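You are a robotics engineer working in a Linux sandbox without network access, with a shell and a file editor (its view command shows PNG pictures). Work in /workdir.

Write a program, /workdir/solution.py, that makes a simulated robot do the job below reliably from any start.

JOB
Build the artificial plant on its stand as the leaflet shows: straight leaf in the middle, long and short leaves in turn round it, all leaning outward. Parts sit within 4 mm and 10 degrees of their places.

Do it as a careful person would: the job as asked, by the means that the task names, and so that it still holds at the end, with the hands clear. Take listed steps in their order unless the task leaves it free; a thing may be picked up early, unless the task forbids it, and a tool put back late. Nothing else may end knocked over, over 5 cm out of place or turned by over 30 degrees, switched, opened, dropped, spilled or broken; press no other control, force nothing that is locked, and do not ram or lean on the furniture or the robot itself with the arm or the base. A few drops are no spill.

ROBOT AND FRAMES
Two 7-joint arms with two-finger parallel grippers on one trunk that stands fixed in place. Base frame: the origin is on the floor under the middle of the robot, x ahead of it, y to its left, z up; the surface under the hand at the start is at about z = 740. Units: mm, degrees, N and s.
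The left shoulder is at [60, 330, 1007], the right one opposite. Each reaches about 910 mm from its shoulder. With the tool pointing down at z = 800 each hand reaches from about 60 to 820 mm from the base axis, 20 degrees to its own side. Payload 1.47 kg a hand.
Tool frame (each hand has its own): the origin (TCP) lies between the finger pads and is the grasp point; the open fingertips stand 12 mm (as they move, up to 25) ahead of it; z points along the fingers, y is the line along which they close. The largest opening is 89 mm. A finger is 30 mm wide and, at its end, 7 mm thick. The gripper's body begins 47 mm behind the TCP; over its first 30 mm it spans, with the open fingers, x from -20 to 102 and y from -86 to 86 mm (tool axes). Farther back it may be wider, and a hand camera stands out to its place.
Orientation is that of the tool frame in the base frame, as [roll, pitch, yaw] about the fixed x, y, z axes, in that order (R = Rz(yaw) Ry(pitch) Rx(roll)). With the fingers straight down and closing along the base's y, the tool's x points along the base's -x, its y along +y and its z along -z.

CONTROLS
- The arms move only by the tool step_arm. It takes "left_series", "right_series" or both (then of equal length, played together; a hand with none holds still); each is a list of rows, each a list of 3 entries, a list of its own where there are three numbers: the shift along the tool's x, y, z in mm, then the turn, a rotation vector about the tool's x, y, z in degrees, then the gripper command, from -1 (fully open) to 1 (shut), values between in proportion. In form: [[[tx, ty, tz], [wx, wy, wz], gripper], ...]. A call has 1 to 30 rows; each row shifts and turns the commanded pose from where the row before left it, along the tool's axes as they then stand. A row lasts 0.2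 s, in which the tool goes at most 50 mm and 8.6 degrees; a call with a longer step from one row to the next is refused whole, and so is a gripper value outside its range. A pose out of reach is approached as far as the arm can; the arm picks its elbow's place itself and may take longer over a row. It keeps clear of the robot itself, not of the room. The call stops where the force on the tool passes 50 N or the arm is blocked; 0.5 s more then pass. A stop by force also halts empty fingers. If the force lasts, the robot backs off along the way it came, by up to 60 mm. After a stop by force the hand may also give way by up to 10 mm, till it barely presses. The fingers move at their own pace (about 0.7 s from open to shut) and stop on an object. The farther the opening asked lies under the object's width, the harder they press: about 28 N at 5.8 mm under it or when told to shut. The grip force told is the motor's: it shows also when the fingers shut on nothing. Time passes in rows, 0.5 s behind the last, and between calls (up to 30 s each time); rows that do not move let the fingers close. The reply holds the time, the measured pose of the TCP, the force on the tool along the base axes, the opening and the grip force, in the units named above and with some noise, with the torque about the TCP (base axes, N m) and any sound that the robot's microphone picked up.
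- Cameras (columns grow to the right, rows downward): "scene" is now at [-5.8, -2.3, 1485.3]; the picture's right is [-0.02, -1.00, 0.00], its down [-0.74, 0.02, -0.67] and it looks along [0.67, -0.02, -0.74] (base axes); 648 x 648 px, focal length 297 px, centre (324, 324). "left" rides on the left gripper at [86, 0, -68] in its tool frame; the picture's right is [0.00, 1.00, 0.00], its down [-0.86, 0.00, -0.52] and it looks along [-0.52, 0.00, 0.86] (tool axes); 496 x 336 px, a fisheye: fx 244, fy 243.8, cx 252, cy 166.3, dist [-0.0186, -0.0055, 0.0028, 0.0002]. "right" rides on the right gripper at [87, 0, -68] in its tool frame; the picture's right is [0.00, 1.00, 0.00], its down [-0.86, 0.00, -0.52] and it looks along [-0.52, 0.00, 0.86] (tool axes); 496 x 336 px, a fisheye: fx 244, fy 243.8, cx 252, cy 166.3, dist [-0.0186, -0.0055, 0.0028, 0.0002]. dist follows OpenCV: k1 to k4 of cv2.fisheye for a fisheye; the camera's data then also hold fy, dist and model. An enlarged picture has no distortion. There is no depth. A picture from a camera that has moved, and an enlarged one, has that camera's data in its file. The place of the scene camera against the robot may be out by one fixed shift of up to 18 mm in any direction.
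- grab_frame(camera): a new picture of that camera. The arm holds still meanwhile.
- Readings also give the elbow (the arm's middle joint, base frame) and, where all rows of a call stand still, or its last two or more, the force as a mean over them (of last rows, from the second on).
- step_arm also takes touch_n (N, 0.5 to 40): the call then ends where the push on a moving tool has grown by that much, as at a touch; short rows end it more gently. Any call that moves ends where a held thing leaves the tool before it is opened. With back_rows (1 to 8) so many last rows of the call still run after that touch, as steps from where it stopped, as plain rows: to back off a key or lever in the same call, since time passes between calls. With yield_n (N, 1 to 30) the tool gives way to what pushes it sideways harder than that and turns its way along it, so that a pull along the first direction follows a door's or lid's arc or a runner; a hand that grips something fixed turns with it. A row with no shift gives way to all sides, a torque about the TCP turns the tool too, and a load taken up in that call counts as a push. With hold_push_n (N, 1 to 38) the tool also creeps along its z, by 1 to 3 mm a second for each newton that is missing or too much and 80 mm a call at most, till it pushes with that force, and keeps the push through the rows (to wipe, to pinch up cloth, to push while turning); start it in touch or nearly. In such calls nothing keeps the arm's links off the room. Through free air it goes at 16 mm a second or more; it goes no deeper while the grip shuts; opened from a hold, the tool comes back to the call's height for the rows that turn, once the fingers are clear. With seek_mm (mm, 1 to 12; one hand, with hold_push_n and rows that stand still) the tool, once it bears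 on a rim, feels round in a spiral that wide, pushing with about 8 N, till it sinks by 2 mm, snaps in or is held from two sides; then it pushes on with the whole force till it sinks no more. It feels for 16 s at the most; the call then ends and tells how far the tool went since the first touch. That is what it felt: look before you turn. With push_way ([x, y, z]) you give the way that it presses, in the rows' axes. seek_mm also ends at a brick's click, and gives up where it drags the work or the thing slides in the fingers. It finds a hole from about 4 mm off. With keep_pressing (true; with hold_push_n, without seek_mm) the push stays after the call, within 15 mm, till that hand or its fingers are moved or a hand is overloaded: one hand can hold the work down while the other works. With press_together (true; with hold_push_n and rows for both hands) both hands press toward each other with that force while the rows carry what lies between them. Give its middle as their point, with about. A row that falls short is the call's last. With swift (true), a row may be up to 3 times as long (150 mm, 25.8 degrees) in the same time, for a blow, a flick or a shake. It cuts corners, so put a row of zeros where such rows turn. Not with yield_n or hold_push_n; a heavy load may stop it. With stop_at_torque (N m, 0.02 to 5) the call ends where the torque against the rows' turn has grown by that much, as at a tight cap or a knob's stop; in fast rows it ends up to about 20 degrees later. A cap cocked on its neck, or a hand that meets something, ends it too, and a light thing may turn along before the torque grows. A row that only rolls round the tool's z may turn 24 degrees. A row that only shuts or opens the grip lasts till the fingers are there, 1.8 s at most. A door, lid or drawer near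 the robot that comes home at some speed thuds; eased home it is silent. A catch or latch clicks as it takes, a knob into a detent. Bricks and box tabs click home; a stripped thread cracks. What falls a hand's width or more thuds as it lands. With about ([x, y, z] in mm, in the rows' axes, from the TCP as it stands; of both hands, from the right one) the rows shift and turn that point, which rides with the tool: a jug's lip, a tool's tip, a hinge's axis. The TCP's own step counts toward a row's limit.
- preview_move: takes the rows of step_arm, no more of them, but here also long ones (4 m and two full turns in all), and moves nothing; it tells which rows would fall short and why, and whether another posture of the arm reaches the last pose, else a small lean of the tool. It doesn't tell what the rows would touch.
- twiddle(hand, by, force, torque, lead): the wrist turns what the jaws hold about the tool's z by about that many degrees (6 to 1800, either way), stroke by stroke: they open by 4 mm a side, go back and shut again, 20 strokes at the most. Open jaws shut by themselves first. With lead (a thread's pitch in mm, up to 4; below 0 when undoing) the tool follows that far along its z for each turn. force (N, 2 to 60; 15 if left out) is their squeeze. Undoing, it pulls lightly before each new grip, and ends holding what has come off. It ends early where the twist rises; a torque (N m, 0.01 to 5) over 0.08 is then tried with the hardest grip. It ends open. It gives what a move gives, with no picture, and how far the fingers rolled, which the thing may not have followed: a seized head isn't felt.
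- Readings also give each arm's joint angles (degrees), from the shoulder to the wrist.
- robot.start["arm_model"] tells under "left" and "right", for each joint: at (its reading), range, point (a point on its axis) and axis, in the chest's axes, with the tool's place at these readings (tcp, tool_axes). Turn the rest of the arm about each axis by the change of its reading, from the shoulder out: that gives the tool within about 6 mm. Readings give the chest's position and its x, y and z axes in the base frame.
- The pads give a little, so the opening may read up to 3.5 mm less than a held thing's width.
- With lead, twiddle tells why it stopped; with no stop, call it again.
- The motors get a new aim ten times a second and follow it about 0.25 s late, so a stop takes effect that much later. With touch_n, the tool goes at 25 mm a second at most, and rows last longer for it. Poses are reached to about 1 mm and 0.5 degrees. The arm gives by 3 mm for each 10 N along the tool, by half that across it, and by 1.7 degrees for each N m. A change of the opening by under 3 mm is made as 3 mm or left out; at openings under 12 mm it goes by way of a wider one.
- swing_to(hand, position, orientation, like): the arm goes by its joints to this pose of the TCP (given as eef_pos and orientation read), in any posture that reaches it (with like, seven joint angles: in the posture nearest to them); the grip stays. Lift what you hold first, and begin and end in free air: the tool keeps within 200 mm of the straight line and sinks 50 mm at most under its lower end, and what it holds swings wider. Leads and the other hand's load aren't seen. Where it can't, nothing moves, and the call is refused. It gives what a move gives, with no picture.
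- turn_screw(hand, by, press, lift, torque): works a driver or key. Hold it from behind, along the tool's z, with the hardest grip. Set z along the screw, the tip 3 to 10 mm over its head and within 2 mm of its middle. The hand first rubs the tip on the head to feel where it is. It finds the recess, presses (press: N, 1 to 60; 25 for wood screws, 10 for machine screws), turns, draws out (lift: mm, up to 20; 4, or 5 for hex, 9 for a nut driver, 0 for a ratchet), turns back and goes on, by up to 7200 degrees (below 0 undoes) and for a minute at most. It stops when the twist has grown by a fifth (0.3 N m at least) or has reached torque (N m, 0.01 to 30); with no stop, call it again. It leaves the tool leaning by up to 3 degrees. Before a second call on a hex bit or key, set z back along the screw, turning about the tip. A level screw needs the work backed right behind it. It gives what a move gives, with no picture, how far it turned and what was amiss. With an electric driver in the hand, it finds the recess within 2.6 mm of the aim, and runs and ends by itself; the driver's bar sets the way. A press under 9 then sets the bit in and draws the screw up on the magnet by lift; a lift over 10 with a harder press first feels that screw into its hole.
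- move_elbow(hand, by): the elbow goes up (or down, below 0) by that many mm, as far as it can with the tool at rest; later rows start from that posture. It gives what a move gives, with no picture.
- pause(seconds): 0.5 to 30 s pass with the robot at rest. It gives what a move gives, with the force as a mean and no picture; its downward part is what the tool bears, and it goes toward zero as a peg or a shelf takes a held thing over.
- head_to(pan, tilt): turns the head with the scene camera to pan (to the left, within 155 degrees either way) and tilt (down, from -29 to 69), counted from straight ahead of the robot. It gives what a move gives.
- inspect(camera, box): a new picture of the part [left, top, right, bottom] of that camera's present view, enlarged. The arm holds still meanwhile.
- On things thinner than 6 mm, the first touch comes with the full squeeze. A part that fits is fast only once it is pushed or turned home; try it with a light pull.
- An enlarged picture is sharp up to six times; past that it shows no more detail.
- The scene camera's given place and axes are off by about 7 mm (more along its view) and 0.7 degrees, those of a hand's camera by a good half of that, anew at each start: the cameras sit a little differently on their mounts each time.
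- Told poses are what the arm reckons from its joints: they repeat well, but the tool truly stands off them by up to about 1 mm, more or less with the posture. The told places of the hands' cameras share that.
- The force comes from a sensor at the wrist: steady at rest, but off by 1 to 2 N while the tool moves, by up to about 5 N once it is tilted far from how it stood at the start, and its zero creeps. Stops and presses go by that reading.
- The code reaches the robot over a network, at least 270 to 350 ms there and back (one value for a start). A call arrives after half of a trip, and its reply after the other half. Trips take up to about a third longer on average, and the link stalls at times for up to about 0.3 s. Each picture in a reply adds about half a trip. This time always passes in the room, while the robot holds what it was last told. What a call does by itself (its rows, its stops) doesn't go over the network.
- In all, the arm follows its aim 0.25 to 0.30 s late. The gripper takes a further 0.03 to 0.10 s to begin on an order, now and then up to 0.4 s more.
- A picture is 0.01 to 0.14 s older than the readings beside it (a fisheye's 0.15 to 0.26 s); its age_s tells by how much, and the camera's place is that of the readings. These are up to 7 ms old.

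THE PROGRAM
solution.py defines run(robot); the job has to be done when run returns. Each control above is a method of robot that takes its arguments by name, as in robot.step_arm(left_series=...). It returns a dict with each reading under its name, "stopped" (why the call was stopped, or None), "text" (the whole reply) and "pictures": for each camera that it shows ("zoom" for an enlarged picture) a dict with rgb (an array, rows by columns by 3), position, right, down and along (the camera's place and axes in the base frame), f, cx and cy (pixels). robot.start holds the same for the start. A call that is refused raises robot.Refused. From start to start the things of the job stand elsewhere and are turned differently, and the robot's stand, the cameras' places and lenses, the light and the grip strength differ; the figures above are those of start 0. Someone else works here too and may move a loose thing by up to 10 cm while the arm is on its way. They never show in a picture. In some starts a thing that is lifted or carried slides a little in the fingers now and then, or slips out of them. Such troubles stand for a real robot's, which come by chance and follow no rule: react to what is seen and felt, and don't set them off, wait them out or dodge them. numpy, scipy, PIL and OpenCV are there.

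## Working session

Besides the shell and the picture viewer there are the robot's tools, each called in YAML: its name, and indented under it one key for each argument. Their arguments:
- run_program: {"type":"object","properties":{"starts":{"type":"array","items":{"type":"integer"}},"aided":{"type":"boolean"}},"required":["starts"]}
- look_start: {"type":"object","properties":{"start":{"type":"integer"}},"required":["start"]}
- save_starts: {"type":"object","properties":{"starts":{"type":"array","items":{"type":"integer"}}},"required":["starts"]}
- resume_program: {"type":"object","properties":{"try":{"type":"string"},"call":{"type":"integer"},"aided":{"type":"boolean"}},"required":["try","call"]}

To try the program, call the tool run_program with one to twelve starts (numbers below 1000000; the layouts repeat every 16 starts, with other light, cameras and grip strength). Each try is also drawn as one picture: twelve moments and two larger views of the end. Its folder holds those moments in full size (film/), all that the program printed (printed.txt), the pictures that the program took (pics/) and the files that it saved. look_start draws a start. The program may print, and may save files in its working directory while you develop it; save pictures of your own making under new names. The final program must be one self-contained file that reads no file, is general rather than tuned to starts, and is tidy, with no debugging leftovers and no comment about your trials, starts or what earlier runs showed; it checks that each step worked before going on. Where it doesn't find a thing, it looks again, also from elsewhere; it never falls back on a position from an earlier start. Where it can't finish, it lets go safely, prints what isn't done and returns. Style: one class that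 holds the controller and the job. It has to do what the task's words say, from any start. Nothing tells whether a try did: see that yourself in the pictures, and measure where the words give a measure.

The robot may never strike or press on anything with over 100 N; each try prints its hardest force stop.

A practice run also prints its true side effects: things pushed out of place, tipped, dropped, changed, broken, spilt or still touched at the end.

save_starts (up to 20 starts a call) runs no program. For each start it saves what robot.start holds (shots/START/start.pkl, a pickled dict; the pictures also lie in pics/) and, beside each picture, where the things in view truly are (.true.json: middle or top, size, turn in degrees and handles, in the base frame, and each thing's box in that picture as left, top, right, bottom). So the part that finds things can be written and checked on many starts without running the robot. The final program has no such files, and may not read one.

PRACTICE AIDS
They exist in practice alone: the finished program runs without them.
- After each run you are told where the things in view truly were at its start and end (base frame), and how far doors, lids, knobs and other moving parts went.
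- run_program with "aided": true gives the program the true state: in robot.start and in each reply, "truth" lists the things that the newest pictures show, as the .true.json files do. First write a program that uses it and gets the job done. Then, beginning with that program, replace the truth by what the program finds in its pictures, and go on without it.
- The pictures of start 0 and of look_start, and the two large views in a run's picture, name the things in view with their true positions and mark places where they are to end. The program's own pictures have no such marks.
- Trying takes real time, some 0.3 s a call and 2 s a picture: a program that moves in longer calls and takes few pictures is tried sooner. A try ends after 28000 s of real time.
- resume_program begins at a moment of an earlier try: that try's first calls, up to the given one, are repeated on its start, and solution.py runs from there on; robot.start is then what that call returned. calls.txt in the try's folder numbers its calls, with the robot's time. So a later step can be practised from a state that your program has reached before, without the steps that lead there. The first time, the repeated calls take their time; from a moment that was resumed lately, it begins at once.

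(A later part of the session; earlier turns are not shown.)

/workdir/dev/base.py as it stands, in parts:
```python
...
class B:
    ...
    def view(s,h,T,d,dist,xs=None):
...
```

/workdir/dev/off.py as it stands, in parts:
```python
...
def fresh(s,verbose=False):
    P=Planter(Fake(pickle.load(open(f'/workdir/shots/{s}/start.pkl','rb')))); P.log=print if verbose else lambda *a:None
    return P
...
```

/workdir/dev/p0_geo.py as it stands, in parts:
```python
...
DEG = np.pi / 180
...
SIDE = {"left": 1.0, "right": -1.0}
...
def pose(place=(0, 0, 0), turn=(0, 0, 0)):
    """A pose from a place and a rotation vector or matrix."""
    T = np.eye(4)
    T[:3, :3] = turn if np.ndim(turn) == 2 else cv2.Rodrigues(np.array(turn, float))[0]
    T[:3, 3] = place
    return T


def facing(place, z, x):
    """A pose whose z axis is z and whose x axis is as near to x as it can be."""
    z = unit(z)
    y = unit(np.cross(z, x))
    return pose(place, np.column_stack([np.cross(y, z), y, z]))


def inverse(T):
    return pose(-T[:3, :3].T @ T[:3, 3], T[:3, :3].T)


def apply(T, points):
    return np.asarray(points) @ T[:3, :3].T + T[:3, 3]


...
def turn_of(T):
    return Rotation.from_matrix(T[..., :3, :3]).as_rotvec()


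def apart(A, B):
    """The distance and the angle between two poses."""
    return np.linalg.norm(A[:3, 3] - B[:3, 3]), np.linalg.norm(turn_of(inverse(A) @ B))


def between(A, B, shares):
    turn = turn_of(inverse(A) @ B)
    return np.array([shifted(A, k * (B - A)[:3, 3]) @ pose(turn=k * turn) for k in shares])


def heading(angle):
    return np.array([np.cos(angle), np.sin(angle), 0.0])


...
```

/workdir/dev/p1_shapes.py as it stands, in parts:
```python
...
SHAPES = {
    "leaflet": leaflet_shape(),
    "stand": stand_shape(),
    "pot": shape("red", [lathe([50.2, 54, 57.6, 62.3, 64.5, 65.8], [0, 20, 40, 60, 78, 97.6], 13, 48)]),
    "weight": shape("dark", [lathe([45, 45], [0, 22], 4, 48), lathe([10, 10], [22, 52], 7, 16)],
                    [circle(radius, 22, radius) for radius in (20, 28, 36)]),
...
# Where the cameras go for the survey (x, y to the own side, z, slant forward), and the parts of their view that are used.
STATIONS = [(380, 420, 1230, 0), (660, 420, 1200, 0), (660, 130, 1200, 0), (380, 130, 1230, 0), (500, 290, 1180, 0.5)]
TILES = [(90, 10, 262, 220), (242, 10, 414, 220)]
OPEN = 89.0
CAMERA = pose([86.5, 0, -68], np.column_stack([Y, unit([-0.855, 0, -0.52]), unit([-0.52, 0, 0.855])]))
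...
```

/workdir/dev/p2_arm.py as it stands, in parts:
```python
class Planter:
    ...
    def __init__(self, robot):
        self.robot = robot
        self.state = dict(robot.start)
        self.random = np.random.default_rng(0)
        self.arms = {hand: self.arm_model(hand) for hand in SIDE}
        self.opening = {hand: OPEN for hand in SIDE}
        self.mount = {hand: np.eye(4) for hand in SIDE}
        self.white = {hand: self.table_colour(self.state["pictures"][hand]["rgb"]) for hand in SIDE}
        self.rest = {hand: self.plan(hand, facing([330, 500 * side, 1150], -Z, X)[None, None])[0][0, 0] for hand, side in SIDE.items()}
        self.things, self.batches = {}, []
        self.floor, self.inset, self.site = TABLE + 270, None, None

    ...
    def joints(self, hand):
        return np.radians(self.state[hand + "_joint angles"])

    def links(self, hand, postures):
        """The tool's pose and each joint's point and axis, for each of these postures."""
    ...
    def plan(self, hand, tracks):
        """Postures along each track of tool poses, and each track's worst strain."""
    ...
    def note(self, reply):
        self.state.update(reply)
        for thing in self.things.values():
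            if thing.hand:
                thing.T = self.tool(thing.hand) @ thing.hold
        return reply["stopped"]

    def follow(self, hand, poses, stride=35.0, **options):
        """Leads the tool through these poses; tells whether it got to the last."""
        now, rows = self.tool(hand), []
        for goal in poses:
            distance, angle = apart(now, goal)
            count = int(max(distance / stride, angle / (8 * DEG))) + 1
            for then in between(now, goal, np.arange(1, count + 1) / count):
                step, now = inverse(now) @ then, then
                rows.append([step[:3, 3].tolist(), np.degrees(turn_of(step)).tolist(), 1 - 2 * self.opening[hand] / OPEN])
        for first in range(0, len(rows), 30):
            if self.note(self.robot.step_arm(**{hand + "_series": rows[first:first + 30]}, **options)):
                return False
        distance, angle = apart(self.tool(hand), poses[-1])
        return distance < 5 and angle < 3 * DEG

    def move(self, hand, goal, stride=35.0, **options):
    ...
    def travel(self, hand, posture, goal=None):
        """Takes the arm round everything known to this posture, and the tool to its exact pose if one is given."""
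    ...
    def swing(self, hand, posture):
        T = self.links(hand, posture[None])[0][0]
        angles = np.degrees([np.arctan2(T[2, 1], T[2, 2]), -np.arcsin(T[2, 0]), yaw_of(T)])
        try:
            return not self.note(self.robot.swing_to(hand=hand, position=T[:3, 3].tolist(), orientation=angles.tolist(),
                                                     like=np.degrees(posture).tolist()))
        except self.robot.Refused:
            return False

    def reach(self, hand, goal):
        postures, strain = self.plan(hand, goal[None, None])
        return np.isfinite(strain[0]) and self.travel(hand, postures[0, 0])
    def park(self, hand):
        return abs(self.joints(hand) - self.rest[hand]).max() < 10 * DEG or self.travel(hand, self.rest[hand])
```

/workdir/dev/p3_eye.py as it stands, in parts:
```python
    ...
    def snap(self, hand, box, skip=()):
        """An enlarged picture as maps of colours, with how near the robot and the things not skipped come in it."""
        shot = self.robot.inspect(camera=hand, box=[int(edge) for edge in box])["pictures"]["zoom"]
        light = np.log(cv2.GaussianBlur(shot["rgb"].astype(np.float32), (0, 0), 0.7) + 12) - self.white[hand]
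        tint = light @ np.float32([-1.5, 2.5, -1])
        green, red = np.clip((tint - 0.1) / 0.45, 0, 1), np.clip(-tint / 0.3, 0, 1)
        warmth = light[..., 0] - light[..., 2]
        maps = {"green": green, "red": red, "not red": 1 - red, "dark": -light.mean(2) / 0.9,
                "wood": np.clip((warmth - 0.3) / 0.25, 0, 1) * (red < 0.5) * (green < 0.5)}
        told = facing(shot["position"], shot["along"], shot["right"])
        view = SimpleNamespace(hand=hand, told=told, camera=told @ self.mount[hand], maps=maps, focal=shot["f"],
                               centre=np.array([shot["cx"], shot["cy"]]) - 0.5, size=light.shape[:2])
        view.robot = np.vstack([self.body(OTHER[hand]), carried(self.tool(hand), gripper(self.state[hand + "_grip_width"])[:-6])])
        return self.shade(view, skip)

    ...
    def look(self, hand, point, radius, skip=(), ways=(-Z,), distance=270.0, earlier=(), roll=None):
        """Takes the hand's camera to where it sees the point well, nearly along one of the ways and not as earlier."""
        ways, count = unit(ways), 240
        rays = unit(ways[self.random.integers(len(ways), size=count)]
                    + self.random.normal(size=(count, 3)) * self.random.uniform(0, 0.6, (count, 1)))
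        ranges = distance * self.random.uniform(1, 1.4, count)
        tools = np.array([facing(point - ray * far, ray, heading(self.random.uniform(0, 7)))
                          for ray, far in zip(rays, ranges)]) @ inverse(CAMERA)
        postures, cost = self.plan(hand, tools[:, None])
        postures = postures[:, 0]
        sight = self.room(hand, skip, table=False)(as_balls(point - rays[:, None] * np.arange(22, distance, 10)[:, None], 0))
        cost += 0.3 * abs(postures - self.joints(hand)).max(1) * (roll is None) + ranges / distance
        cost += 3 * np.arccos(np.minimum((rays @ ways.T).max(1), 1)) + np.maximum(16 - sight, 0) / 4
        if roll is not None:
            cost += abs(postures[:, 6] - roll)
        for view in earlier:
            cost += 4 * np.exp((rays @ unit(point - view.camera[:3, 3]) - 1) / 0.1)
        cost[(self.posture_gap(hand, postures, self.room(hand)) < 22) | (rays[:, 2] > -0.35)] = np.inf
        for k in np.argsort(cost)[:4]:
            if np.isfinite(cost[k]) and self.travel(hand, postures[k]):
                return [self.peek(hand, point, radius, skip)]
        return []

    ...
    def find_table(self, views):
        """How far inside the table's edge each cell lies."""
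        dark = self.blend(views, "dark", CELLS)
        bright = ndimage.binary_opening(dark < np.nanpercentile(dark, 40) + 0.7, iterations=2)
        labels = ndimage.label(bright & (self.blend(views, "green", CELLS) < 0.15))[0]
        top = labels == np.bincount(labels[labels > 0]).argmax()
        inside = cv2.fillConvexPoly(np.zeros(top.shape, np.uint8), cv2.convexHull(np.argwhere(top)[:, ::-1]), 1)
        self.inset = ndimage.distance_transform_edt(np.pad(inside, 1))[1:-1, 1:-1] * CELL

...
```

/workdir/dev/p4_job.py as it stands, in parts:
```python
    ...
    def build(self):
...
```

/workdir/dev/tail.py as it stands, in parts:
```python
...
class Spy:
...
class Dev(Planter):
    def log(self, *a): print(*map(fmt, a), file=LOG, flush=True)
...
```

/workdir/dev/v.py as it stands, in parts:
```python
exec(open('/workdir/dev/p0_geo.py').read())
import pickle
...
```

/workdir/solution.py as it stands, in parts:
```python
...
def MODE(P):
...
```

```bash
cd /workdir/dev; cat p4_job.py tail.py
```

```text
    def calibrate(self, distance):
        """Looks at the disc from several sides with both hands, and takes the cameras' places and the disc's from that."""
        disc, views = self.things["disc"], []
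        for hand in SIDE:
            self.park(OTHER[hand])
            own = []
            for roll in np.radians([-130, -45, 45, 130]):
                own += self.look(hand, disc.T[:3, 3], 76, ["disc"], distance=distance, earlier=own, roll=roll)
            views += own
        for view in views:
            view.marks = self.disc_marks(view, disc.T)
        views = [view for view in views if view.marks is not None]
        self.require(all(sum(view.hand == hand for view in views) > 2 for hand in SIDE), "the disc is not where it was seen")
        mounts, T, misfit = self.adjust(self.batches + [(disc.T, views)])
        self.log("calibrate", len(views), misfit, T[:3, 3], T[:3, 2] / DEG, [(m[:3, 3], turn_of(m) / DEG) for m in mounts.values()])
        self.require(misfit < 1.1, "the views of the disc disagree")
        self.mount, disc.T = mounts, T
        self.batches.append((T, views))

    # The survey

    def survey(self, spread=0.0):
        """Pictures the table from above, and finds anew everything that is not yet built in."""
        views, loose = [], [name for name, thing in self.things.items() if not thing.done]
        for hand in SIDE:
            self.park(OTHER[hand])
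            for x, y, z, slant in STATIONS:
                place = np.array([x, y * SIDE[hand], z]) + spread * self.random.uniform(-1, 1, 3) * [1, 1, 0.4]
                if self.reach(hand, facing(place, [slant, 0, -1], -Y) @ inverse(CAMERA)):
                    views += [self.snap(hand, tile, loose) for tile in TILES]
        self.require(len(views) > 6, "the table could not be surveyed")
        for name in loose:
            del self.things[name]
        if self.inset is None:
            self.find_table(views)
        self.find_leaflet(views)
        if not self.batches:
            self.floor = TABLE + 215
            self.find_upright("disc", views, alone=True)
            self.require("disc" in self.things, "the disc was not found")
            self.calibrate(330)
            del self.things["disc"]
            for view in views:
                view.camera = view.told @ self.mount[view.hand]
            self.find_leaflet(views)
        for kind in TARGETS:
            if kind not in self.things:
                self.find_upright(kind, views)
        self.find_racks(views)
        self.find_leaves([self.shade(view) for view in views])
        self.floor = TABLE

    def missing(self):
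        return [kind for kind, count in {**dict.fromkeys(TARGETS, 1), **LEAVES}.items() if len(self.named(kind)) < count]

    def middle(self, name):
        """The middle of a thing and the radius of a ball round it."""
        cloud = self.cloud(name)
        middle = (cloud.min(0) + cloud.max(0)) / 2
        return middle, np.linalg.norm(cloud - middle, axis=1).max()

    def refit(self, name, views, slack=FREE):
        """Fits a thing anew to these views, and tells whether it is there."""
        thing = self.things[name]
        if not views:
            return False
        T, match = self.fit(thing.shape, thing.T, views, [6, 4, 3, 2, 1, 1], slack)
        self.log("refit", name, len(views), round(match, 2), (T - thing.T)[:3, 3], apart(T, thing.T)[1] / DEG)
        if match > 0.3:
            thing.T = T
            self.rest_on_table(name)
            if thing.hand:
                thing.hold = inverse(self.tool(thing.hand)) @ T
        return match > 0.3

    def examine(self, name, count=2, slack=FREE):
        """Looks at a thing closely from more than one side, and tells whether it is where it was thought to be."""
        middle, radius = self.middle(name)
        hand, views = "left" if middle[1] > 0 else "right", []
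        self.park(OTHER[hand])
        for _ in range(count):
            views += self.look(hand, middle, radius + 15, [name], earlier=views)
        return self.refit(name, views, slack)

    # Taking and putting

    @staticmethod
    def require(condition, trouble):
        if not condition:
            raise RuntimeError(trouble)

    def grasp_options(self, name):
        """The tool poses that may take a thing, their costs, and the openings before the grip."""
        thing = self.things[name]
        if thing.kind in TARGETS:
            poses, costs = upright_grasps(thing.kind)
            return thing.T @ poses, costs, np.full(len(poses), GRIPS[thing.kind][0])
        poses, costs, ends = (column[(thing.T @ COLLAR_GRASPS[0])[:, 2, 2] < -0.4] for column in COLLAR_GRASPS)
        blade = cKDTree(thing.shape.cloud[thing.shape.cloud[:, 2] > 36])
        balls = carried(poses, gripper(18)[gripper(18)[:, 3] > 8])
        clear = (blade.query(balls[..., :3])[0] - balls[..., 3]).min(1) > 2
        costs = costs + 4 * (self.hands_gap(thing.kind, poses).max(1) < 8)
        return thing.T @ poses[clear], costs[clear], GRIPS[thing.kind][0] + (ends[clear] - 12) / 2

    @staticmethod
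    def hands_gap(kind, grasps):
        """The gap between a hand at each of these grasps on a leaf and the other hand at each grasp on its blade."""
        first, gaps = carried(grasps, gripper(34)[::2]), []
        for second in carried(blade_grasps(kind), gripper(26)):
            distances = cdist(first[..., :3].reshape(-1, 3), second[:, :3]) - second[:, 3]
            gaps.append((distances.min(1).reshape(first.shape[:2]) - first[..., 3]).min(1))
        return np.column_stack(gaps)

    def choose_grasp(self, name):
        """The best way to take a thing, with its cost, or None."""
        poses, costs, openings = self.grasp_options(name)
        best = None
        for hand in SIDE:
            other = self.body(OTHER[hand], self.rest[OTHER[hand]])
            gap, cost = self.room(hand, [name], other, table=False), np.full(len(poses), np.inf)
            for opening in set(openings):
                balls = carried(poses, gripper(opening))
                some = np.flatnonzero((openings == opening) & ((balls[..., 2] - balls[..., 3]).min(1) > TABLE + 0.8))
                gaps = np.min([gap(carried(poses[some] @ pose(-back * Z), gripper(opening))) for back in (0, 20, 60)], 0)
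                cost[some] = np.where(gaps > 0, costs[some] + 3 * np.exp(-gaps / 3), np.inf)
            some = np.flatnonzero(np.isfinite(cost))
            if not len(some):
                continue
            tracks = np.stack([poses[some], poses[some] @ pose(-60 * Z), shifted(poses[some], 45 * Z)], 1)
            postures, strain = self.plan(hand, tracks)
            strain[self.room(hand, (), other)(self.arm_balls(hand, postures[:, 0])) < 10] = np.inf
            k = np.argmin(strain + cost[some])
            total = strain[k] + cost[some[k]]
            if np.isfinite(total) and (best is None or total < best.cost):
                best = SimpleNamespace(hand=hand, cost=total, opening=openings[some[k]], posture=postures[k, 1],
                                       pose=inverse(self.things[name].T) @ poses[some[k]])
        return best

    def holds(self, hand):
        return self.state[hand + "_grip_width"] > 0.8 and self.opening[hand] == 0

    def take(self, name):
        """Picks a thing up and tells with which hand."""
        thing = self.things[name]
        slack = FREE if thing.kind in BLADES else FLAT
        self.require(self.examine(name, 2 if thing.kind in BLADES else 1, slack), f"the {name} is not where it was seen")
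        grasp = self.choose_grasp(name)
        self.require(grasp, f"the {name} cannot be gripped where it is")
        hand, planned = grasp.hand, thing.T
        self.log("grasp", name, hand, grasp.cost, grasp.opening, (thing.T @ grasp.pose)[:3, 2], np.degrees(grasp.posture))
        self.park(OTHER[hand])
        self.jaws(hand, grasp.opening)
        self.require(self.travel(hand, grasp.posture), f"the way to the {name} is blocked")
        there = self.refit(name, [self.peek(hand, *self.middle(name), [name])], FLAT / 10)
        self.require(there and apart(thing.T, planned)[0] < 6, f"the {name} has moved")
        goal = thing.T @ grasp.pose
        self.move(hand, goal @ pose(-35 * Z))
        self.move(hand, goal, 2.5, touch_n=4)
        self.require(apart(self.tool(hand), goal)[0] < 3, f"the fingers met something on their way to the {name}")
        width = self.jaws(hand, 0)
        self.require(GRIPS[thing.kind][1] < width < GRIPS[thing.kind][2], f"the fingers missed the {name}")
        thing.hand, thing.hold = hand, inverse(self.tool(hand)) @ thing.T
        self.move(hand, shifted(goal, 45 * Z), 12)
        self.require(self.holds(hand), f"the {name} slipped out")
        return hand

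    def bring(self, name, goals, height, skip=()):
        """Carries a held thing to this height over the best of these poses, and tells which that is."""
        hand = self.things[name].hand
        tools = goals @ inverse(self.things[name].hold)
        postures, cost = self.plan(hand, np.stack([shifted(tools, height * Z), tools], 1))
        gaps = np.minimum(self.room(hand, table=False)(carried(tools, gripper(self.state[hand + "_grip_width"] + 14))),
                          self.room(hand, skip, table=False)(carried(tools, self.hand_balls(hand))))
        cost += np.where(gaps > 1, 2 * np.exp(-abs(gaps) / 15), np.inf) + 0.5 * abs(postures[:, 0] - self.joints(hand)).max(1)
        k = np.argmin(cost)
        self.require(np.isfinite(cost[k]), f"the {name} cannot be put in its place from this grip")
        self.require(self.travel(hand, postures[k, 0]) and self.holds(hand), f"the {name} was not brought to its place")
        return goals[k]

    def lower(self, name, goal, beyond=4.0):
        """Lowers a held thing to a pose till it bears on something, and tells how far above that pose it stopped."""
        thing = self.things[name]
        tool, up = goal @ inverse(thing.hold), goal[:3, 2] if thing.kind in BLADES and goal[2, 2] > 0.9 else Z
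        height = (thing.T - goal)[:3, 3] @ up
        self.move(thing.hand, shifted(tool, height * up))
        if self.move(thing.hand, shifted(tool, min(height, 8) * up), 2.5, touch_n=4):
            self.move(thing.hand, shifted(tool, -beyond * up), 1.0, touch_n=4)
        self.require(self.holds(thing.hand), f"the {name} slipped out")
        return (thing.T - goal)[:3, 3] @ up

    def let_go(self, hand, back=60.0):
        self.jaws(hand, min(self.state[hand + "_grip_width"] + 16, OPEN))
        for thing in self.things.values():
            thing.hand = None if thing.hand == hand else thing.hand
        self.move(hand, self.tool(hand) @ pose(-back * Z), 15)

    def choose_site(self):
        """Where to build: on a free part of the table that both hands reach from above."""
        cells = CELLS[::3, ::3][self.inset[::3, ::3] > 100]
        cost = np.hypot(cells[:, 0] - 360, cells[:, 1] * 0.8) / 50
        for name, thing in self.things.items():
            if name != "stand":
                distances = cKDTree(self.cloud(name)[:, :2]).query(cells[:, :2])[0]
                cost += np.clip((130 - distances) / 30, 0, 2) if thing.kind in BLADES else np.maximum(110 - distances, 0) / 4
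        return cells[np.argmin(cost)].astype(float)

    def set_aside(self, name):
        """Lays a held thing down on a free part of the table, away from the plant."""
        thing, cells = self.things[name], CELLS[self.inset > 130]
        away = np.linalg.norm(cells - self.site, axis=1)
        cells = cells[(away > 230) & (cells[:, 0] < 640) & (cells[:, 1] * SIDE[thing.hand] > -50)]
        goals = []
        for cell in self.random.choice(cells, 400):
            tilt = self.random.normal(size=3) * [0.5, 0.5, 0] if thing.kind in BLADES else 0
            T = pose(turn=self.random.uniform(0, 7) * Z) @ (pose(turn=tilt + np.pi * X) @ thing.hold if thing.kind in BLADES else np.eye(4))
            cloud, balls = apply(T, thing.shape.cloud), carried(T @ inverse(thing.hold), gripper(40))
            lowest = min(cloud[:, 2].min(), (balls[:, 2] - balls[:, 3]).min() - 1)
            goals.append((cloud[:, 2].max() - lowest, shifted(T, cell - [*cloud.mean(0)[:2], lowest])))
        goals.sort(key=lambda each: each[0])
        goal = self.bring(name, np.array([T for _, T in goals[:60 if thing.kind in BLADES else 400]]), 45)
        self.lower(name, goal)
        self.let_go(thing.hand)

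    # The steps of the job

    def clear_site(self):
        """Takes leaves off the place of work and off the other parts."""
        self.site = self.choose_site()
        self.log("site", self.site)
        for name in [name for kind in BLADES for name in self.named(kind)]:
            cloud = self.cloud(name)
            touched = min(cdist(cloud, self.cloud(part)).min() for part in TARGETS if part in self.things)
            if np.hypot(*(cloud - self.site)[:, :2].T).min() < 110 or (touched < 5 and cloud[:, 2].max() > TABLE + 26):
                self.take(name)
                self.set_aside(name)

    def place_stand(self):
        self.clear_site()
        stand = self.things["stand"]
        if np.linalg.norm(stand.T[:3, 3] - self.site) > 40:
            hand = self.take("stand")
            goal = self.bring("stand", np.array([pose(self.site, (yaw_of(stand.T) + turn) * Z) for turn in np.radians([0, -20, 20])]), 30)
            self.lower("stand", goal)
            self.let_go(hand)
            stand.T = goal
        self.require(self.examine("stand", 2, FLAT), "the stand is not on its feet at the place of work")

    def stack(self, name):
        """Sets the pot on the stand, or the weight or the disc in the pot."""
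        thing, (base, height) = self.things[name], SEATS[name]
        hand = self.take(name)
        turns = np.arange(6) * 60 * DEG + yaw_of(self.things["stand"].T) if name == "disc" else np.arange(24) * 15 * DEG
        seat = apply(self.things[base].T, height * Z)
        goal = self.bring(name, np.array([pose(seat, turn * Z) for turn in turns]), {"pot": 45, "weight": 110, "disc": 50}[name], TARGETS)
        views = [self.peek(hand, *self.middle(name), [name])]
        views += self.look(OTHER[hand], self.middle(name)[0], 110, [name], [heading(k) - 0.8 * Z for k in range(6)])
        self.refit(name, views, FREE / 3)
        self.log("above", self.lower(name, goal))
        self.let_go(hand)
        thing.T = goal
        self.examine(name, 2, FREE)
        thing.done = self.things["stand"].done = True

    def slot(self, index):
        """The pose of a leaf in one of the six slots round the disc, or in the socket (6)."""
        disc = self.things["disc"].T
        if index == 6:
            return disc @ pose(SOCKET_HEIGHT * Z, -90 * DEG * Z)
        return disc @ pose(turn=index * 60 * DEG * Z) @ pose(SLOT_RADIUS * X, -90 * DEG * Z)

    def hand_over(self, name, goal):
        """Passes a leaf from the hand at its collar to the other one, which takes its blade from the tip."""
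        thing = self.things[name]
        giver, taker = thing.hand, OTHER[thing.hand]
        grasps = blade_grasps(thing.kind)
        tools = goal @ grasps
        ahead = self.plan(taker, np.stack([tools, shifted(tools, 90 * Z)], 1))[1]
        ahead[self.hands_gap(thing.kind, inverse(thing.hold)[None])[0] < 5] = np.inf
        count = 600
        which = self.random.integers(len(grasps), size=count)
        places = self.random.uniform([400, -200, 880], [680, 200, 1080], (count, 3))
        ways = self.random.uniform([-0.3, 0.3, -1], [1, 1, 0], (count, 3)) * [1, SIDE[giver], 1]
        takes = np.array([facing(place, way, self.random.normal(size=3)) for place, way in zip(places, ways)])
        gives = takes @ np.linalg.inv(thing.hold @ grasps)[which]
        taking, cost = self.plan(taker, np.stack([takes, takes @ pose(-70 * Z)], 1))
        giving, more = self.plan(giver, np.stack([gives, gives @ pose(-70 * Z)], 1))
        cost += more + ahead[which] + (places[:, 2] - 880) / 200
        self.jaws(taker, 26)
        for hand, postures in ((taker, taking), (giver, giving)):
            gap = self.room(hand, other=MAST)
            gaps = np.minimum(self.posture_gap(hand, postures[:, 0], gap), self.posture_gap(hand, postures[:, 1], gap))
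            cost += np.where(gaps > 25, 2 * np.exp(-abs(gaps) / 40), np.inf)
        for k in np.argsort(cost)[:30]:
            if self.room(giver, other=self.body(taker, taking[k, 0]))(self.arm_balls(giver, giving[k, :1]))[0] > 30:
                break
        self.require(np.isfinite(cost[k]), f"the {name} cannot be handed over from this grip")
        self.log("hand over", cost[k], places[k], takes[k, :3, 2], gives[k, :3, 2], np.degrees(giving[k, 0]), np.degrees(taking[k, 0]))
        self.require(self.travel(giver, giving[k, 0]) and self.holds(giver), f"the {name} was not brought to the other hand")
        self.require(self.travel(taker, taking[k, 1]), "the other hand could not come to it")
        views = [self.peek(hand, *self.middle(name), [name]) for hand in SIDE]
        self.require(self.refit(name, views), f"the {name} has shifted in the hand")
        grasp = thing.T @ grasps[which[k]]
        self.move(taker, grasp @ pose(-70 * Z))
        self.require(self.move(taker, grasp, 5, touch_n=4), "the other hand met something")
        width = self.jaws(taker, 0)
        self.require(0.8 < width < 8, f"the other hand missed the {name}")
        thing.hand, thing.hold = taker, inverse(self.tool(taker)) @ thing.T
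        self.let_go(giver, 70)
        self.require(self.holds(taker), f"the {name} slipped out")
        self.park(giver)

    def sight(self, name, index):
        """Measures a held leaf over its slot with both cameras, each set right by what it sees of the disc."""
        thing, disc = self.things[name], self.things["disc"]
        point = self.slot(index)[:3, 3] + 15 * Z
        views = [self.peek(hand, point, 62, [name, "disc"]) for hand in (thing.hand, OTHER[thing.hand])]
        fits = [self.fit(disc.shape, disc.T, [view], [3, 2, 1, 0.5, 0.5], np.array([3, 3, 3, 0, 0, 0.05])) for view in views]
        self.log("disc", [(round(m, 2), (T - disc.T)[:3, 3], (yaw_of(T) - yaw_of(disc.T)) / DEG) for T, m in fits])
        self.require(fits[0][1] > 0.3, "the disc has moved")
        disc.T = fits[0][0]
        views[1].camera = shifted(views[1].camera, (disc.T - fits[1][0])[:3, 3])
        self.require(self.refit(name, views, FREE / 3), f"the {name} has shifted in the hand")
        T = self.fit(thing.shape, thing.T, views, [1, 0.5, 0.5], FREE / 10)[0]
        thing.T, thing.hold = T, inverse(self.tool(thing.hand)) @ T

    def insert(self, name, index):
        thing = self.things[name]
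        hand, helper = thing.hand, OTHER[thing.hand]
        self.bring(name, self.slot(index)[None], 150 if index == 6 else 90, ["disc", "pot", "weight"])
        hover = pose((PEG + 12) * Z)
        self.move(hand, self.slot(index) @ hover @ inverse(thing.hold), 20)
        out = self.slot(index)[:3, 1]
        self.require(self.look(helper, self.slot(index)[:3, 3] + 15 * Z, 62, [name, "disc"], [out - 0.9 * Z, -out - 0.9 * Z], 220),
                     "the other camera cannot see the slot")
        for _ in range(4):
            self.sight(name, index)
            goal = self.slot(index) @ hover
            error = apply(inverse(goal) @ thing.T, -PEG * Z) + PEG * Z
            self.log("error", error * 10, turn_of(inverse(goal) @ thing.T) / DEG)
            if np.hypot(*error[:2]) < 0.25 and apart(goal, thing.T)[1] < 1 * DEG:
                break
            self.move(hand, goal @ inverse(thing.hold))
        self.move(hand, shifted(self.tool(hand), -(PEG + 16) * goal[:3, 2]), 1.0, touch_n=4)
        self.log("inserted", apply(inverse(self.slot(index)), thing.T[:3, 3]))
        self.let_go(hand, 75)
        thing.T, thing.done = self.slot(index), True
        self.park(helper)
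        self.examine(name)

    def plant(self, kind, index):
        grasps = {name: self.choose_grasp(name) for name in self.named(kind) if not self.things[name].done}
        self.require(any(grasps.values()), f"no {kind} leaf can be gripped")
        name = min((name for name in grasps if grasps[name]), key=lambda name: grasps[name].cost)
        self.take(name)
        self.hand_over(name, self.slot(index))
        self.insert(name, index)

    def build(self):
        self.survey()
        self.place_stand()
        for name in SEATS:
            self.stack(name)
        self.calibrate(220)
        for kind, index in (("short", 1), ("short", 3), ("short", 5), ("long", 0), ("long", 2), ("long", 4), ("straight", 6)):
            self.plant(kind, index)
        for hand in SIDE:
            self.park(hand)


import pickle, time, traceback
np.set_printoptions(suppress=True, precision=1, linewidth=200)
LOG = open("log.txt", "w")
def fmt(a):
    if isinstance(a, (float, np.floating)): return "%.2f" % a
    if isinstance(a, (list, tuple)): return "[" + " ".join(map(fmt, a)) + "]"
    return str(a)
class Spy:
    def __init__(s, robot): s.r = robot; s.start = robot.start; s.Refused = robot.Refused; s.n = 0; s.shots = []; s.P = None; s.truth = None
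    def __getattr__(s, name):
        def call(**k):
            try: r = getattr(s.r, name)(**k)
            except s.r.Refused as x:
                print("  ! refused", name, x, file=LOG, flush=True); raise
            s.n += 1
            if r.get("truth"): s.truth = r["truth"]
            if name == "inspect":
                z = dict(r["pictures"]["zoom"], cam=k["camera"], call=s.n, state={a: b for a, b in s.P.state.items() if a[:4] in ("left", "righ")}, truth=r.get("truth"),
                         things={n: (t.kind, t.T.copy(), t.hand, t.done) for n, t in s.P.things.items()}, mount=dict(s.P.mount))
                z["rgb"] = cv2.imencode(".png", z["rgb"])[1]; s.shots.append(z)
                print("  #%d shot %d %s" % (s.n, len(s.shots) - 1, k["camera"]), file=LOG)
            elif name in ("step_arm", "swing_to"):
                h = k.get("hand") or ("left" if "left_series" in k else "right")
                print("  #%d %s %s" % (s.n, name[:4], h[0]), len(k.get(h + "_series", [])), "T" if "touch_n" in k else "", np.array(r[h + "_eef_pos"]), np.round(r[h + "_joint angles"]).astype(int),
                      "w", r[h + "_grip_width"], "F", np.array(r[h + "_contact_force"]), r["stopped"] or "", file=LOG, flush=True)
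            return r
        return call
class Dev(Planter):
    def log(self, *a): print(*map(fmt, a), file=LOG, flush=True)
    def follow(self, hand, poses, stride=35.0, **o):
        ok = super().follow(hand, poses, stride, **o); d, a = apart(self.tool(hand), poses[-1])
        print("     off %.2f %.2f" % (d, a / DEG), "" if ok else "SHORT", file=LOG); return ok
    def require(self, c, t):
        if not c: self.log("TROUBLE", t)
        super().require(c, t)
def run(robot):
    spy = Spy(robot); P = spy.P = Dev(spy); t0 = time.time()
    try:
        MODE(P)
    except Exception:
        traceback.print_exc(file=LOG); print(traceback.format_exc()[-300:])
    P.log("real", time.time() - t0, "cpu", time.process_time(), "sim", P.state["time"], "calls", spy.n)
    pickle.dump(dict(shots=spy.shots, start={k: v for k, v in robot.start.items()}, things={n: (t.kind, t.T, t.hand, t.done) for n, t in P.things.items()}), open("shots.pkl", "wb"))
```

```bash
cd /workdir/dev; cat off.py show.py; cat /tmp/t.py /tmp/t2.py; ls /workdir/runs/011_start15 /workdir/runs/009_start15; ls /workdir/shots
```

```text
import pickle,time,sys
src=''.join(open(f'/workdir/dev/{p}.py').read() for p in('p0_geo','p1_shapes','p2_arm','p3_eye'))
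import os
if os.path.exists('/workdir/dev/p4_job.py'): src+=open('/workdir/dev/p4_job.py').read()
open('/tmp/joined.py','w').write(src); exec(compile(src,'/tmp/joined.py','exec'))
np.set_printoptions(suppress=True,precision=1,linewidth=160)
class Fake:
    def __init__(s,st): s.start=st
    def inspect(s,**k): return {'pictures':{'zoom':s.shot}}
def fresh(s,verbose=False):
    P=Planter(Fake(pickle.load(open(f'/workdir/shots/{s}/start.pkl','rb')))); P.log=print if verbose else lambda *a:None
    return P
def replay(P,z):
    for h,k in(('left','left'),('right','right_pose')):
        p,R=z[k]; P.state[h+'_eef_pos']=p; P.state[h+'_orientation']=Rotation.from_matrix(R).as_euler('xyz',degrees=True)
        P.state[h+'_joint angles']=np.degrees(P.rest[h])
    P.robot.shot=z; v=P.snap(z['cam'],[0,0,1,1]); v.rgb=z['rgb']; return v
KN={'three-legged plant stand':'stand','clay pot':'pot','cement weight':'weight','pebble disc':'disc','long leaf':'long','short leaf':'short','straight leaf':'straight'}
def truth(s):
    import json,glob
    o={}
    for f in glob.glob(f'/workdir/shots/{s}/pics/*.true.json'):
        for t in json.load(open(f))['things']: o[t['name'],tuple(t['centre'])]=t
    if os.path.exists(f'/workdir/runs/008_start{s}/truth.pkl'):
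        o={(t['name'],tuple(t['centre'])):t for t in pickle.load(open(f'/workdir/runs/008_start{s}/truth.pkl','rb'))}
    return list(o.values())
def mid(t):
    c=t.shape.cloud; return apply(t.T,(c.min(0)+c.max(0))/2)
def compare(P,tr):
    out=[]
    for t in tr:
        k=KN.get(t['name'])
        if not k: continue
        c=[(np.linalg.norm(mid(x)-t['centre']),n) for n,x in P.things.items() if x.kind==k]
        if not c or min(c)[0]>25: out.append(f"MISS {k} {t['centre']} tilt{t['tilt']}"); continue
        x=P.things[min(c)[1]]; dt=np.degrees(np.arccos(np.clip(x.T[2,2],-1,1)))-t['tilt']
        out.append(f"{k[:3]}:{min(c)[0]:.1f}"+(f"/{dt:.0f}" if k in BLADES else ''))
    return ' '.join(out)
def drawing(P,v,k=1):
    im=cv2.resize(v.rgb[...,::-1],None,fx=k,fy=k)
    for t in P.things.values():
        pts=P.outline(v,placed(t.T,t.shape.edges))[0] if hasattr(t.shape,'edges') else apply(t.T,t.shape.cloud)[::3]
        for p in P.project(v,pts)[0]:
            if abs(p).max()<3000: cv2.circle(im,tuple(np.int32((p+.5)*k*16-8).tolist()),10,(0,0,255),-1,cv2.LINE_AA,4)
    return im
# show.py run idx,idx [W] [ncols] : shots with the outlines of things as known two shots later
exec(open('/workdir/dev/off.py').read())
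def loadrun(d):
    import glob
    d=glob.glob(f'/workdir/runs/{d}*')[0]; D=pickle.load(open(d+'/shots.pkl','rb'))
    P=Planter(Fake(D['start'])); P.log=print; return P,D
def restore(P,D,i,later=0,skip=None):
    S=D['shots']; z=dict(S[i]); z['rgb']=cv2.imdecode(z['rgb'],1); P.state.update(z['state']); P.mount=dict(z['mount'] if not later else S[min(i+later,len(S)-1)]['mount']); P.robot.shot=z
    th=S[i+later]['things'] if i+later<len(S) else D['things']
    P.things={n:SimpleNamespace(kind=k,shape=SHAPES[k],T=T,hand=h,done=d,hold=inverse(P.tool(h))@T if h else None) for n,(k,T,h,d) in th.items() if k in SHAPES}
    v=P.snap(z['cam'],[0,0,1,1],list(P.things) if skip is None else skip); v.rgb=z['rgb']; return v
if __name__=='__main__' and sys.argv[0].endswith('show.py'):
    P,D=loadrun(sys.argv[1]); W=int(sys.argv[3]) if len(sys.argv)>3 else 496; nc=int(sys.argv[4]) if len(sys.argv)>4 else 4; ims=[]
    for a in sys.argv[2].split(','):
        i=int(a.rstrip('+r')); v=restore(P,D,i,a.count('+'))
        im=v.rgb[...,::-1].copy() if 'r' in a else drawing(P,v); im=cv2.resize(im,(W,W),interpolation=cv2.INTER_AREA); cv2.putText(im,a,(3,14),0,.5,(0,255,255),1); ims.append(im)
    while len(ims)%nc: ims.append(0*ims[0])
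    cv2.imwrite('/tmp/s.png',np.vstack([np.hstack(ims[i:i+nc]) for i in range(0,len(ims),nc)]))
exec(open('/workdir/dev/off.py').read())
for s in map(int,sys.argv[1].split(',')):
    t0=time.time(); P=fresh(s,len(sys.argv)>2); S=pickle.load(open(f'/workdir/runs/008_start{s}/shots.pkl','rb'))
    V=[replay(P,z) for z in S if z['tag']=='survey']; C=[replay(P,z) for z in S if z['tag']=='cal']
    P.find_table(V); P.find_upright('disc',V,True); T=P.things['disc'].T
    for v in C: v.marks=P.disc_marks(v,T)
    C=[v for v in C if v.marks is not None]
    P.mount,T2,mis=P.adjust([(T,C)]); print(s,'cal',len(C),round(mis,2),(T2-T)[:3,3],'edge',CELLS[P.inset>0].min(0)[:2],CELLS[P.inset>0].max(0)[:2],'%.1fs'%(time.time()-t0))
    for v in V: v.camera=v.told@P.mount[v.hand]
    P.things={}
    for k in TARGETS: P.find_upright(k,V)
    t1=time.time(); P.find_leaflet(V); t2=time.time(); P.find_racks(V)
    for v in V: P.shade(v)
    t3=time.time(); P.find_leaves(V); print('  ',compare(P,truth(s)),'| t %.1f %.1f %.1f'%(t1-t0,t2-t1,time.time()-t3))
    print('  ',[(n,t.T[:2,3].round().tolist(),round(yaw_of(t.T)/DEG),np.ptp(t.shape.cloud,axis=0).round().tolist()[:2]) for n,t in P.things.items() if t.kind in('rack','leaflet')])
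    pickle.dump((P.things,P.inset),open(f'/tmp/things{s}.pkl','wb'))
    cv2.imwrite(f'/tmp/d{s}.png',np.vstack([np.hstack([drawing(P,V[i]) for i in r]) for r in((4,5,12,13),(6,7,14,15))]))
exec(open('/workdir/dev/off.py').read())
P=fresh(0)
for k in TARGETS:
    G,c=upright_grasps(k); cl=SHAPES[k].cloud
    for i in(0,3): b=carried(G[i],gripper(GRIPS[k][0])); print(k,G[i,:3,3],G[i,:3,2]*100,'low',(b[:,2]-b[:,3]).min().round(1),'gap',(cKDTree(cl).query(b[:,:3])[0]-b[:,3]).min().round(1))
for s in map(int,sys.argv[1].split(',')):
    P=fresh(s); P.things,P.inset=pickle.load(open(f'/tmp/things{s}.pkl','rb')); P.floor=TABLE; t0=time.time(); o=[]
    for n,t in P.things.items():
        if t.kind in GRIPS:
            g=P.choose_grasp(n); o.append(f"{n[:3]}:{g.hand[0]}{g.cost:.1f}" if g else f"{n[:3]}:NONE{t.T[:3,3].round()}")
    print(s,P.choose_site(),' '.join(o),'%.0fs'%(time.time()-t0))
/workdir/runs/009_start15:
calls.txt
film
film.png
log.txt
pics
printed.txt
shots.pkl
solution.py

/workdir/runs/011_start15:
calls.txt
film
film.png
log.txt
pics
printed.txt
shots.pkl
solution.py
0
1
10
11
12
13
14
15
2
3
4
5
6
7
8
9
```

View /workdir/start0/pics/000_scene.png

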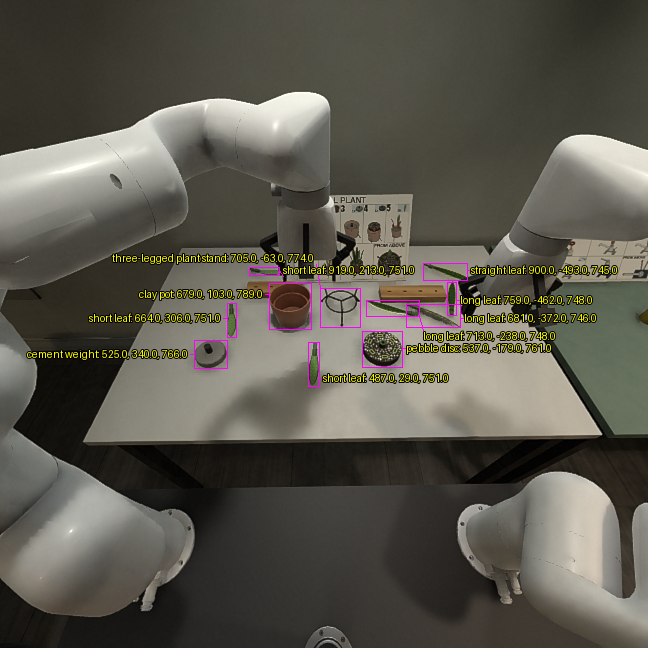

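```bash
cd /workdir/dev; python - <<'E'
import re
def sub(f,a,b,n=1):
    s=open(f).read(); assert s.count(a)>=1,(f,a); open(f,'w').write(s.replace(a,b) if n==0 else s.replace(a,b,n))
sub('p1_shapes.py','(500, 290, 1180, 0.5)','(510, 290, 1280, 0.45)')
sub('p3_eye.py','-light.mean(2) / 0.9','-light.mean(2) / 0.6')
sub('p3_eye.py','np.nanpercentile(dark, 40) + 0.7','np.nanpercentile(dark, 40) + 1')
sub('p2_arm.py','''        self.opening = {hand: OPEN for hand in SIDE}
''','''        self.aim = {hand: self.tool(hand) for hand in SIDE}
        self.opening = {hand: OPEN for hand in SIDE}
''')
sub('p2_arm.py','''        now, rows = self.tool(hand), []
        for goal in poses:
            distance, angle = apart(now, goal)
            count = int(max(distance / stride, angle / (8 * DEG))) + 1
            for then in between(now, goal, np.arange(1, count + 1) / count):
                step, now = inverse(now) @ then, then
                rows.append([step[:3, 3].tolist(), np.degrees(turn_of(step)).tolist(), 1 - 2 * self.opening[hand] / OPEN])
        for first in range(0, len(rows), 30):
            if self.note(self.robot.step_arm(**{hand + "_series": rows[first:first + 30]}, **options)):
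                return False
        distance, angle = apart(self.tool(hand), poses[-1])
        return distance < 5 and angle < 3 * DEG
''','''        way = [self.aim[hand]]
        for goal in poses:
            distance, angle = apart(way[-1], goal)
            count = int(max(distance / stride, angle / (8 * DEG))) + 1
            way.extend(between(way[-1], goal, np.arange(1, count + 1) / count))
        steps = [inverse(now) @ then for now, then in zip(way, way[1:])]
        rows = [[step[:3, 3].tolist(), np.degrees(turn_of(step)).tolist(), 1 - 2 * self.opening[hand] / OPEN] for step in steps]
        for first in range(0, len(rows), 30):
            if self.note(self.robot.step_arm(**{hand + "_series": rows[first:first + 30]}, **options)):
                break
        tool = self.tool(hand)
        nearest = min(way, key=lambda T: apart(T, tool)[0]) if self.state["stopped"] else way[-1]
        self.aim[hand] = between(nearest, tool, [0.1 if close(nearest, tool, 2.5, 1) else 1])[0]
        return not self.state["stopped"] and close(tool, way[-1], 5, 3)
''')
sub('p2_arm.py','''            return not self.note(self.robot.swing_to(hand=hand, position=T[:3, 3].tolist(), orientation=angles.tolist(),
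                                                     like=np.degrees(posture).tolist()))
        except self.robot.Refused:
            return False
''','''            self.note(self.robot.swing_to(hand=hand, position=T[:3, 3].tolist(), orientation=angles.tolist(),
                                          like=np.degrees(posture).tolist()))
        except self.robot.Refused:
            return False
        self.aim[hand] = self.tool(hand)
        return not self.state["stopped"]
''')
sub('p2_arm.py','''        return abs(self.joints(hand) - self.rest[hand]).max() < 10 * DEG or self.travel(hand, self.rest[hand])
''','''        return close(self.tool(hand), self.links(hand, self.rest[hand][None])[0][0], 20, 10) or self.travel(hand, self.rest[hand])
''')
sub('p0_geo.py','''def between(''','''def close(A, B, distance, degrees):
    return bool(np.all(np.less(apart(A, B), [distance, degrees * DEG])))


def between(''')
sub('p3_eye.py','''        tools = np.array([facing(point - ray * far, ray, heading(self.random.uniform(0, 7)))
                          for ray, far in zip(rays, ranges)]) @ inverse(CAMERA)''','''        tools = np.array([facing(point - ray * far, ray, heading(self.random.uniform(0, 7)))
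                          for ray, far in zip(rays, ranges)]) @ pose(turn=-10 * DEG * X) @ inverse(CAMERA)''')
sub('p4_job.py','''        self.batches.append((T, views))''','''        for view in views:
            del view.maps, view.depth
        self.batches.append((T, views))''')
sub('p4_job.py','''            views += self.look(hand, middle, radius + 15, [name], earlier=views)''','''            views += self.look(hand, middle, radius + 15, [name], [heading(k) / 2 - Z for k in range(6)], earlier=views)''')
sub('p4_job.py','''views, [6, 4, 3, 2, 1, 1], slack)''','''views, [6, 4, 3, 2, 1.5, 1.5], slack)''')
sub('p4_job.py','''match > 0.3:''','''match > 0.2:''')
sub('p4_job.py','''return match > 0.3''','''return match > 0.2''')
sub('tail.py','''def run(robot):
    spy = Spy(robot); P = spy.P = Dev(spy); t0 = time.time()
''','''KEEP = "things batches mount inset site floor white opening aim rest arms random".split()
def traced(name):
    def call(self, *a, **k):
        pickle.dump({k_: getattr(self, k_) for k_ in KEEP if hasattr(self, k_)} | {"n": self.robot.n}, open("ck%d.pkl" % self.robot.n, "wb"))
        self.log("==", name, [x for x in a if isinstance(x, (str, int))], "@", self.robot.n)
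        return getattr(Planter, name)(self, *a, **k)
    return call
for _n in "survey place_stand stack calibrate plant take hand_over insert set_aside".split():
    if hasattr(Planter, _n): setattr(Dev, _n, traced(_n))
def run(robot):
    spy = Spy(robot)
    if CK:
        import base64, zlib
        d = pickle.loads(zlib.decompress(base64.b64decode(CK))); spy.n = d.pop("n")
        P = spy.P = Dev.__new__(Dev); P.robot = spy; P.state = dict(robot.start); P.__dict__.update(d)
        for t in P.things.values(): t.shape = SHAPES.get(t.kind, t.shape)
    else:
        P = spy.P = Dev(spy)
    t0 = time.time()
''')
E
cat > build.sh <<'E'
#!/bin/bash
# usage: build.sh "<python body of MODE(P)>" [checkpoint.pkl]
cd /workdir; cat dev/p0_geo.py dev/p1_shapes.py dev/p2_arm.py dev/p3_eye.py dev/p4_job.py dev/tail.py > solution.py
printf 'def MODE(P):\n    %s\n' "${1:-P.build()}" >> solution.py
python - "$2" >> solution.py <<'F'
import sys,base64,zlib
print('CK = %r' % (base64.b64encode(zlib.compress(open(sys.argv[1],'rb').read())).decode() if sys.argv[1] else ''))
F
python -m py_compile solution.py && wc -l solution.py
E
cat > lg <<'E'
#!/bin/bash
# lg run [grep-pattern]: compact log
f=$(ls -d /workdir/runs/$1* | head -1)/log.txt
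if [ "$2" = all ]; then sed -e ':a;N;$!ba;s/\n     off/ off/g' $f | sed 's/  */ /g'; else grep -v '^  #\|^     off' $f | sed 's/  */ /g'; fi
E
chmod +x lg; python - <<'E'
exec(open('/workdir/dev/off.py').read())
# sign check of the 10 degree tilt: target should be above the optical axis (negative y in camera)
C=facing([0,0,0],Z,X)@pose(turn=-10*DEG*X); print(apply(inverse(C),[0,0,100]))
P=fresh(0)
for h in SIDE:
  for x,y,z,s in STATIONS: print(P.plan(h,(facing([x,y*SIDE[h],z],[s,0,-1],-Y)@inverse(CAMERA))[None,None])[1])
E
./build.sh
```

```text
[  0.  -17.4  98.5]
[1.]
[0.3]
[0.3]
[0.6]
[1.6]
[1.]
[0.3]
[0.3]
[0.6]
[1.6]
1265 solution.py
```

run_program:
  starts: [15]
  aided: true

```text
start 15: the program ran to its end; ended at 547 s after 215 calls; force stops 0; side effects: ap leaf1 is still touched; picture: runs/012_start15/film.png
truly, at the start (base frame, mm): three-legged plant stand middle [517.0, 102.0, 774.0], turned 145.0 degrees; clay pot middle [528.0, 357.0, 789.0], turned -94.0 degrees; cement weight middle [585.0, 563.0, 766.0], turned -91.0 degrees; pebble disc middle [472.0, -95.0, 761.0], turned 61.0 degrees; long leaf middle [670.0, -100.0, 748.0], turned 176.0 degrees; short leaf middle [659.0, 391.0, 751.0], turned -20.0 degrees; long leaf middle [772.0, -161.0, 836.0], turned 92.0 degrees; short leaf middle [697.0, 378.0, 751.0], turned -7.0 degrees; long leaf middle [811.0, -250.0, 762.0], turned 91.0 degrees; short leaf middle [735.0, 197.0, 751.0], turned 76.0 degrees; straight leaf middle [622.0, -311.0, 745.0], turned -9.0 degrees; long leaf rack middle [758.0, -189.0, 754.0], turned -88.0 degrees; short leaf rack middle [755.0, 335.0, 754.0], turned -90.0 degrees
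truly, at the end (base frame, mm): three-legged plant stand middle [364.0, 37.0, 774.0], turned 125.0 degrees; clay pot middle [356.0, 31.0, 830.0], turned -121.0 degrees; cement weight middle [355.0, 31.0, 813.0], turned 150.0 degrees; pebble disc middle [356.0, 30.0, 864.0], turned 65.0 degrees; long leaf middle [670.0, -100.0, 748.0], turned 176.0 degrees; short leaf middle [400.0, 64.0, 947.0], turned 123.0 degrees; long leaf middle [772.0, -161.0, 836.0], turned 92.0 degrees; short leaf middle [697.0, 378.0, 751.0], turned -7.0 degrees; long leaf middle [811.0, -250.0, 762.0], turned 91.0 degrees; short leaf middle [735.0, 197.0, 751.0], turned 76.0 degrees; straight leaf middle [622.0, -311.0, 745.0], turned -9.0 degrees; short leaf rack middle [755.0, 335.0, 754.0], turned -90.0 degrees
^^^^^^^^^^^^^^^^^^^^^^^^^^^^^^^^^^^^^^^^^^^^^^^^^^^^^^^^^^^^^^^^^^^^^^^^^
  File "solution.py", line 1237, in require
    super().require(c, t)
    ~~~~~~~~~~~~~~~^^^^^^
  File "solution.py", line 923, in require
    raise RuntimeError(trouble)
RuntimeError: the short leaf 1 has shifted in the hand
```

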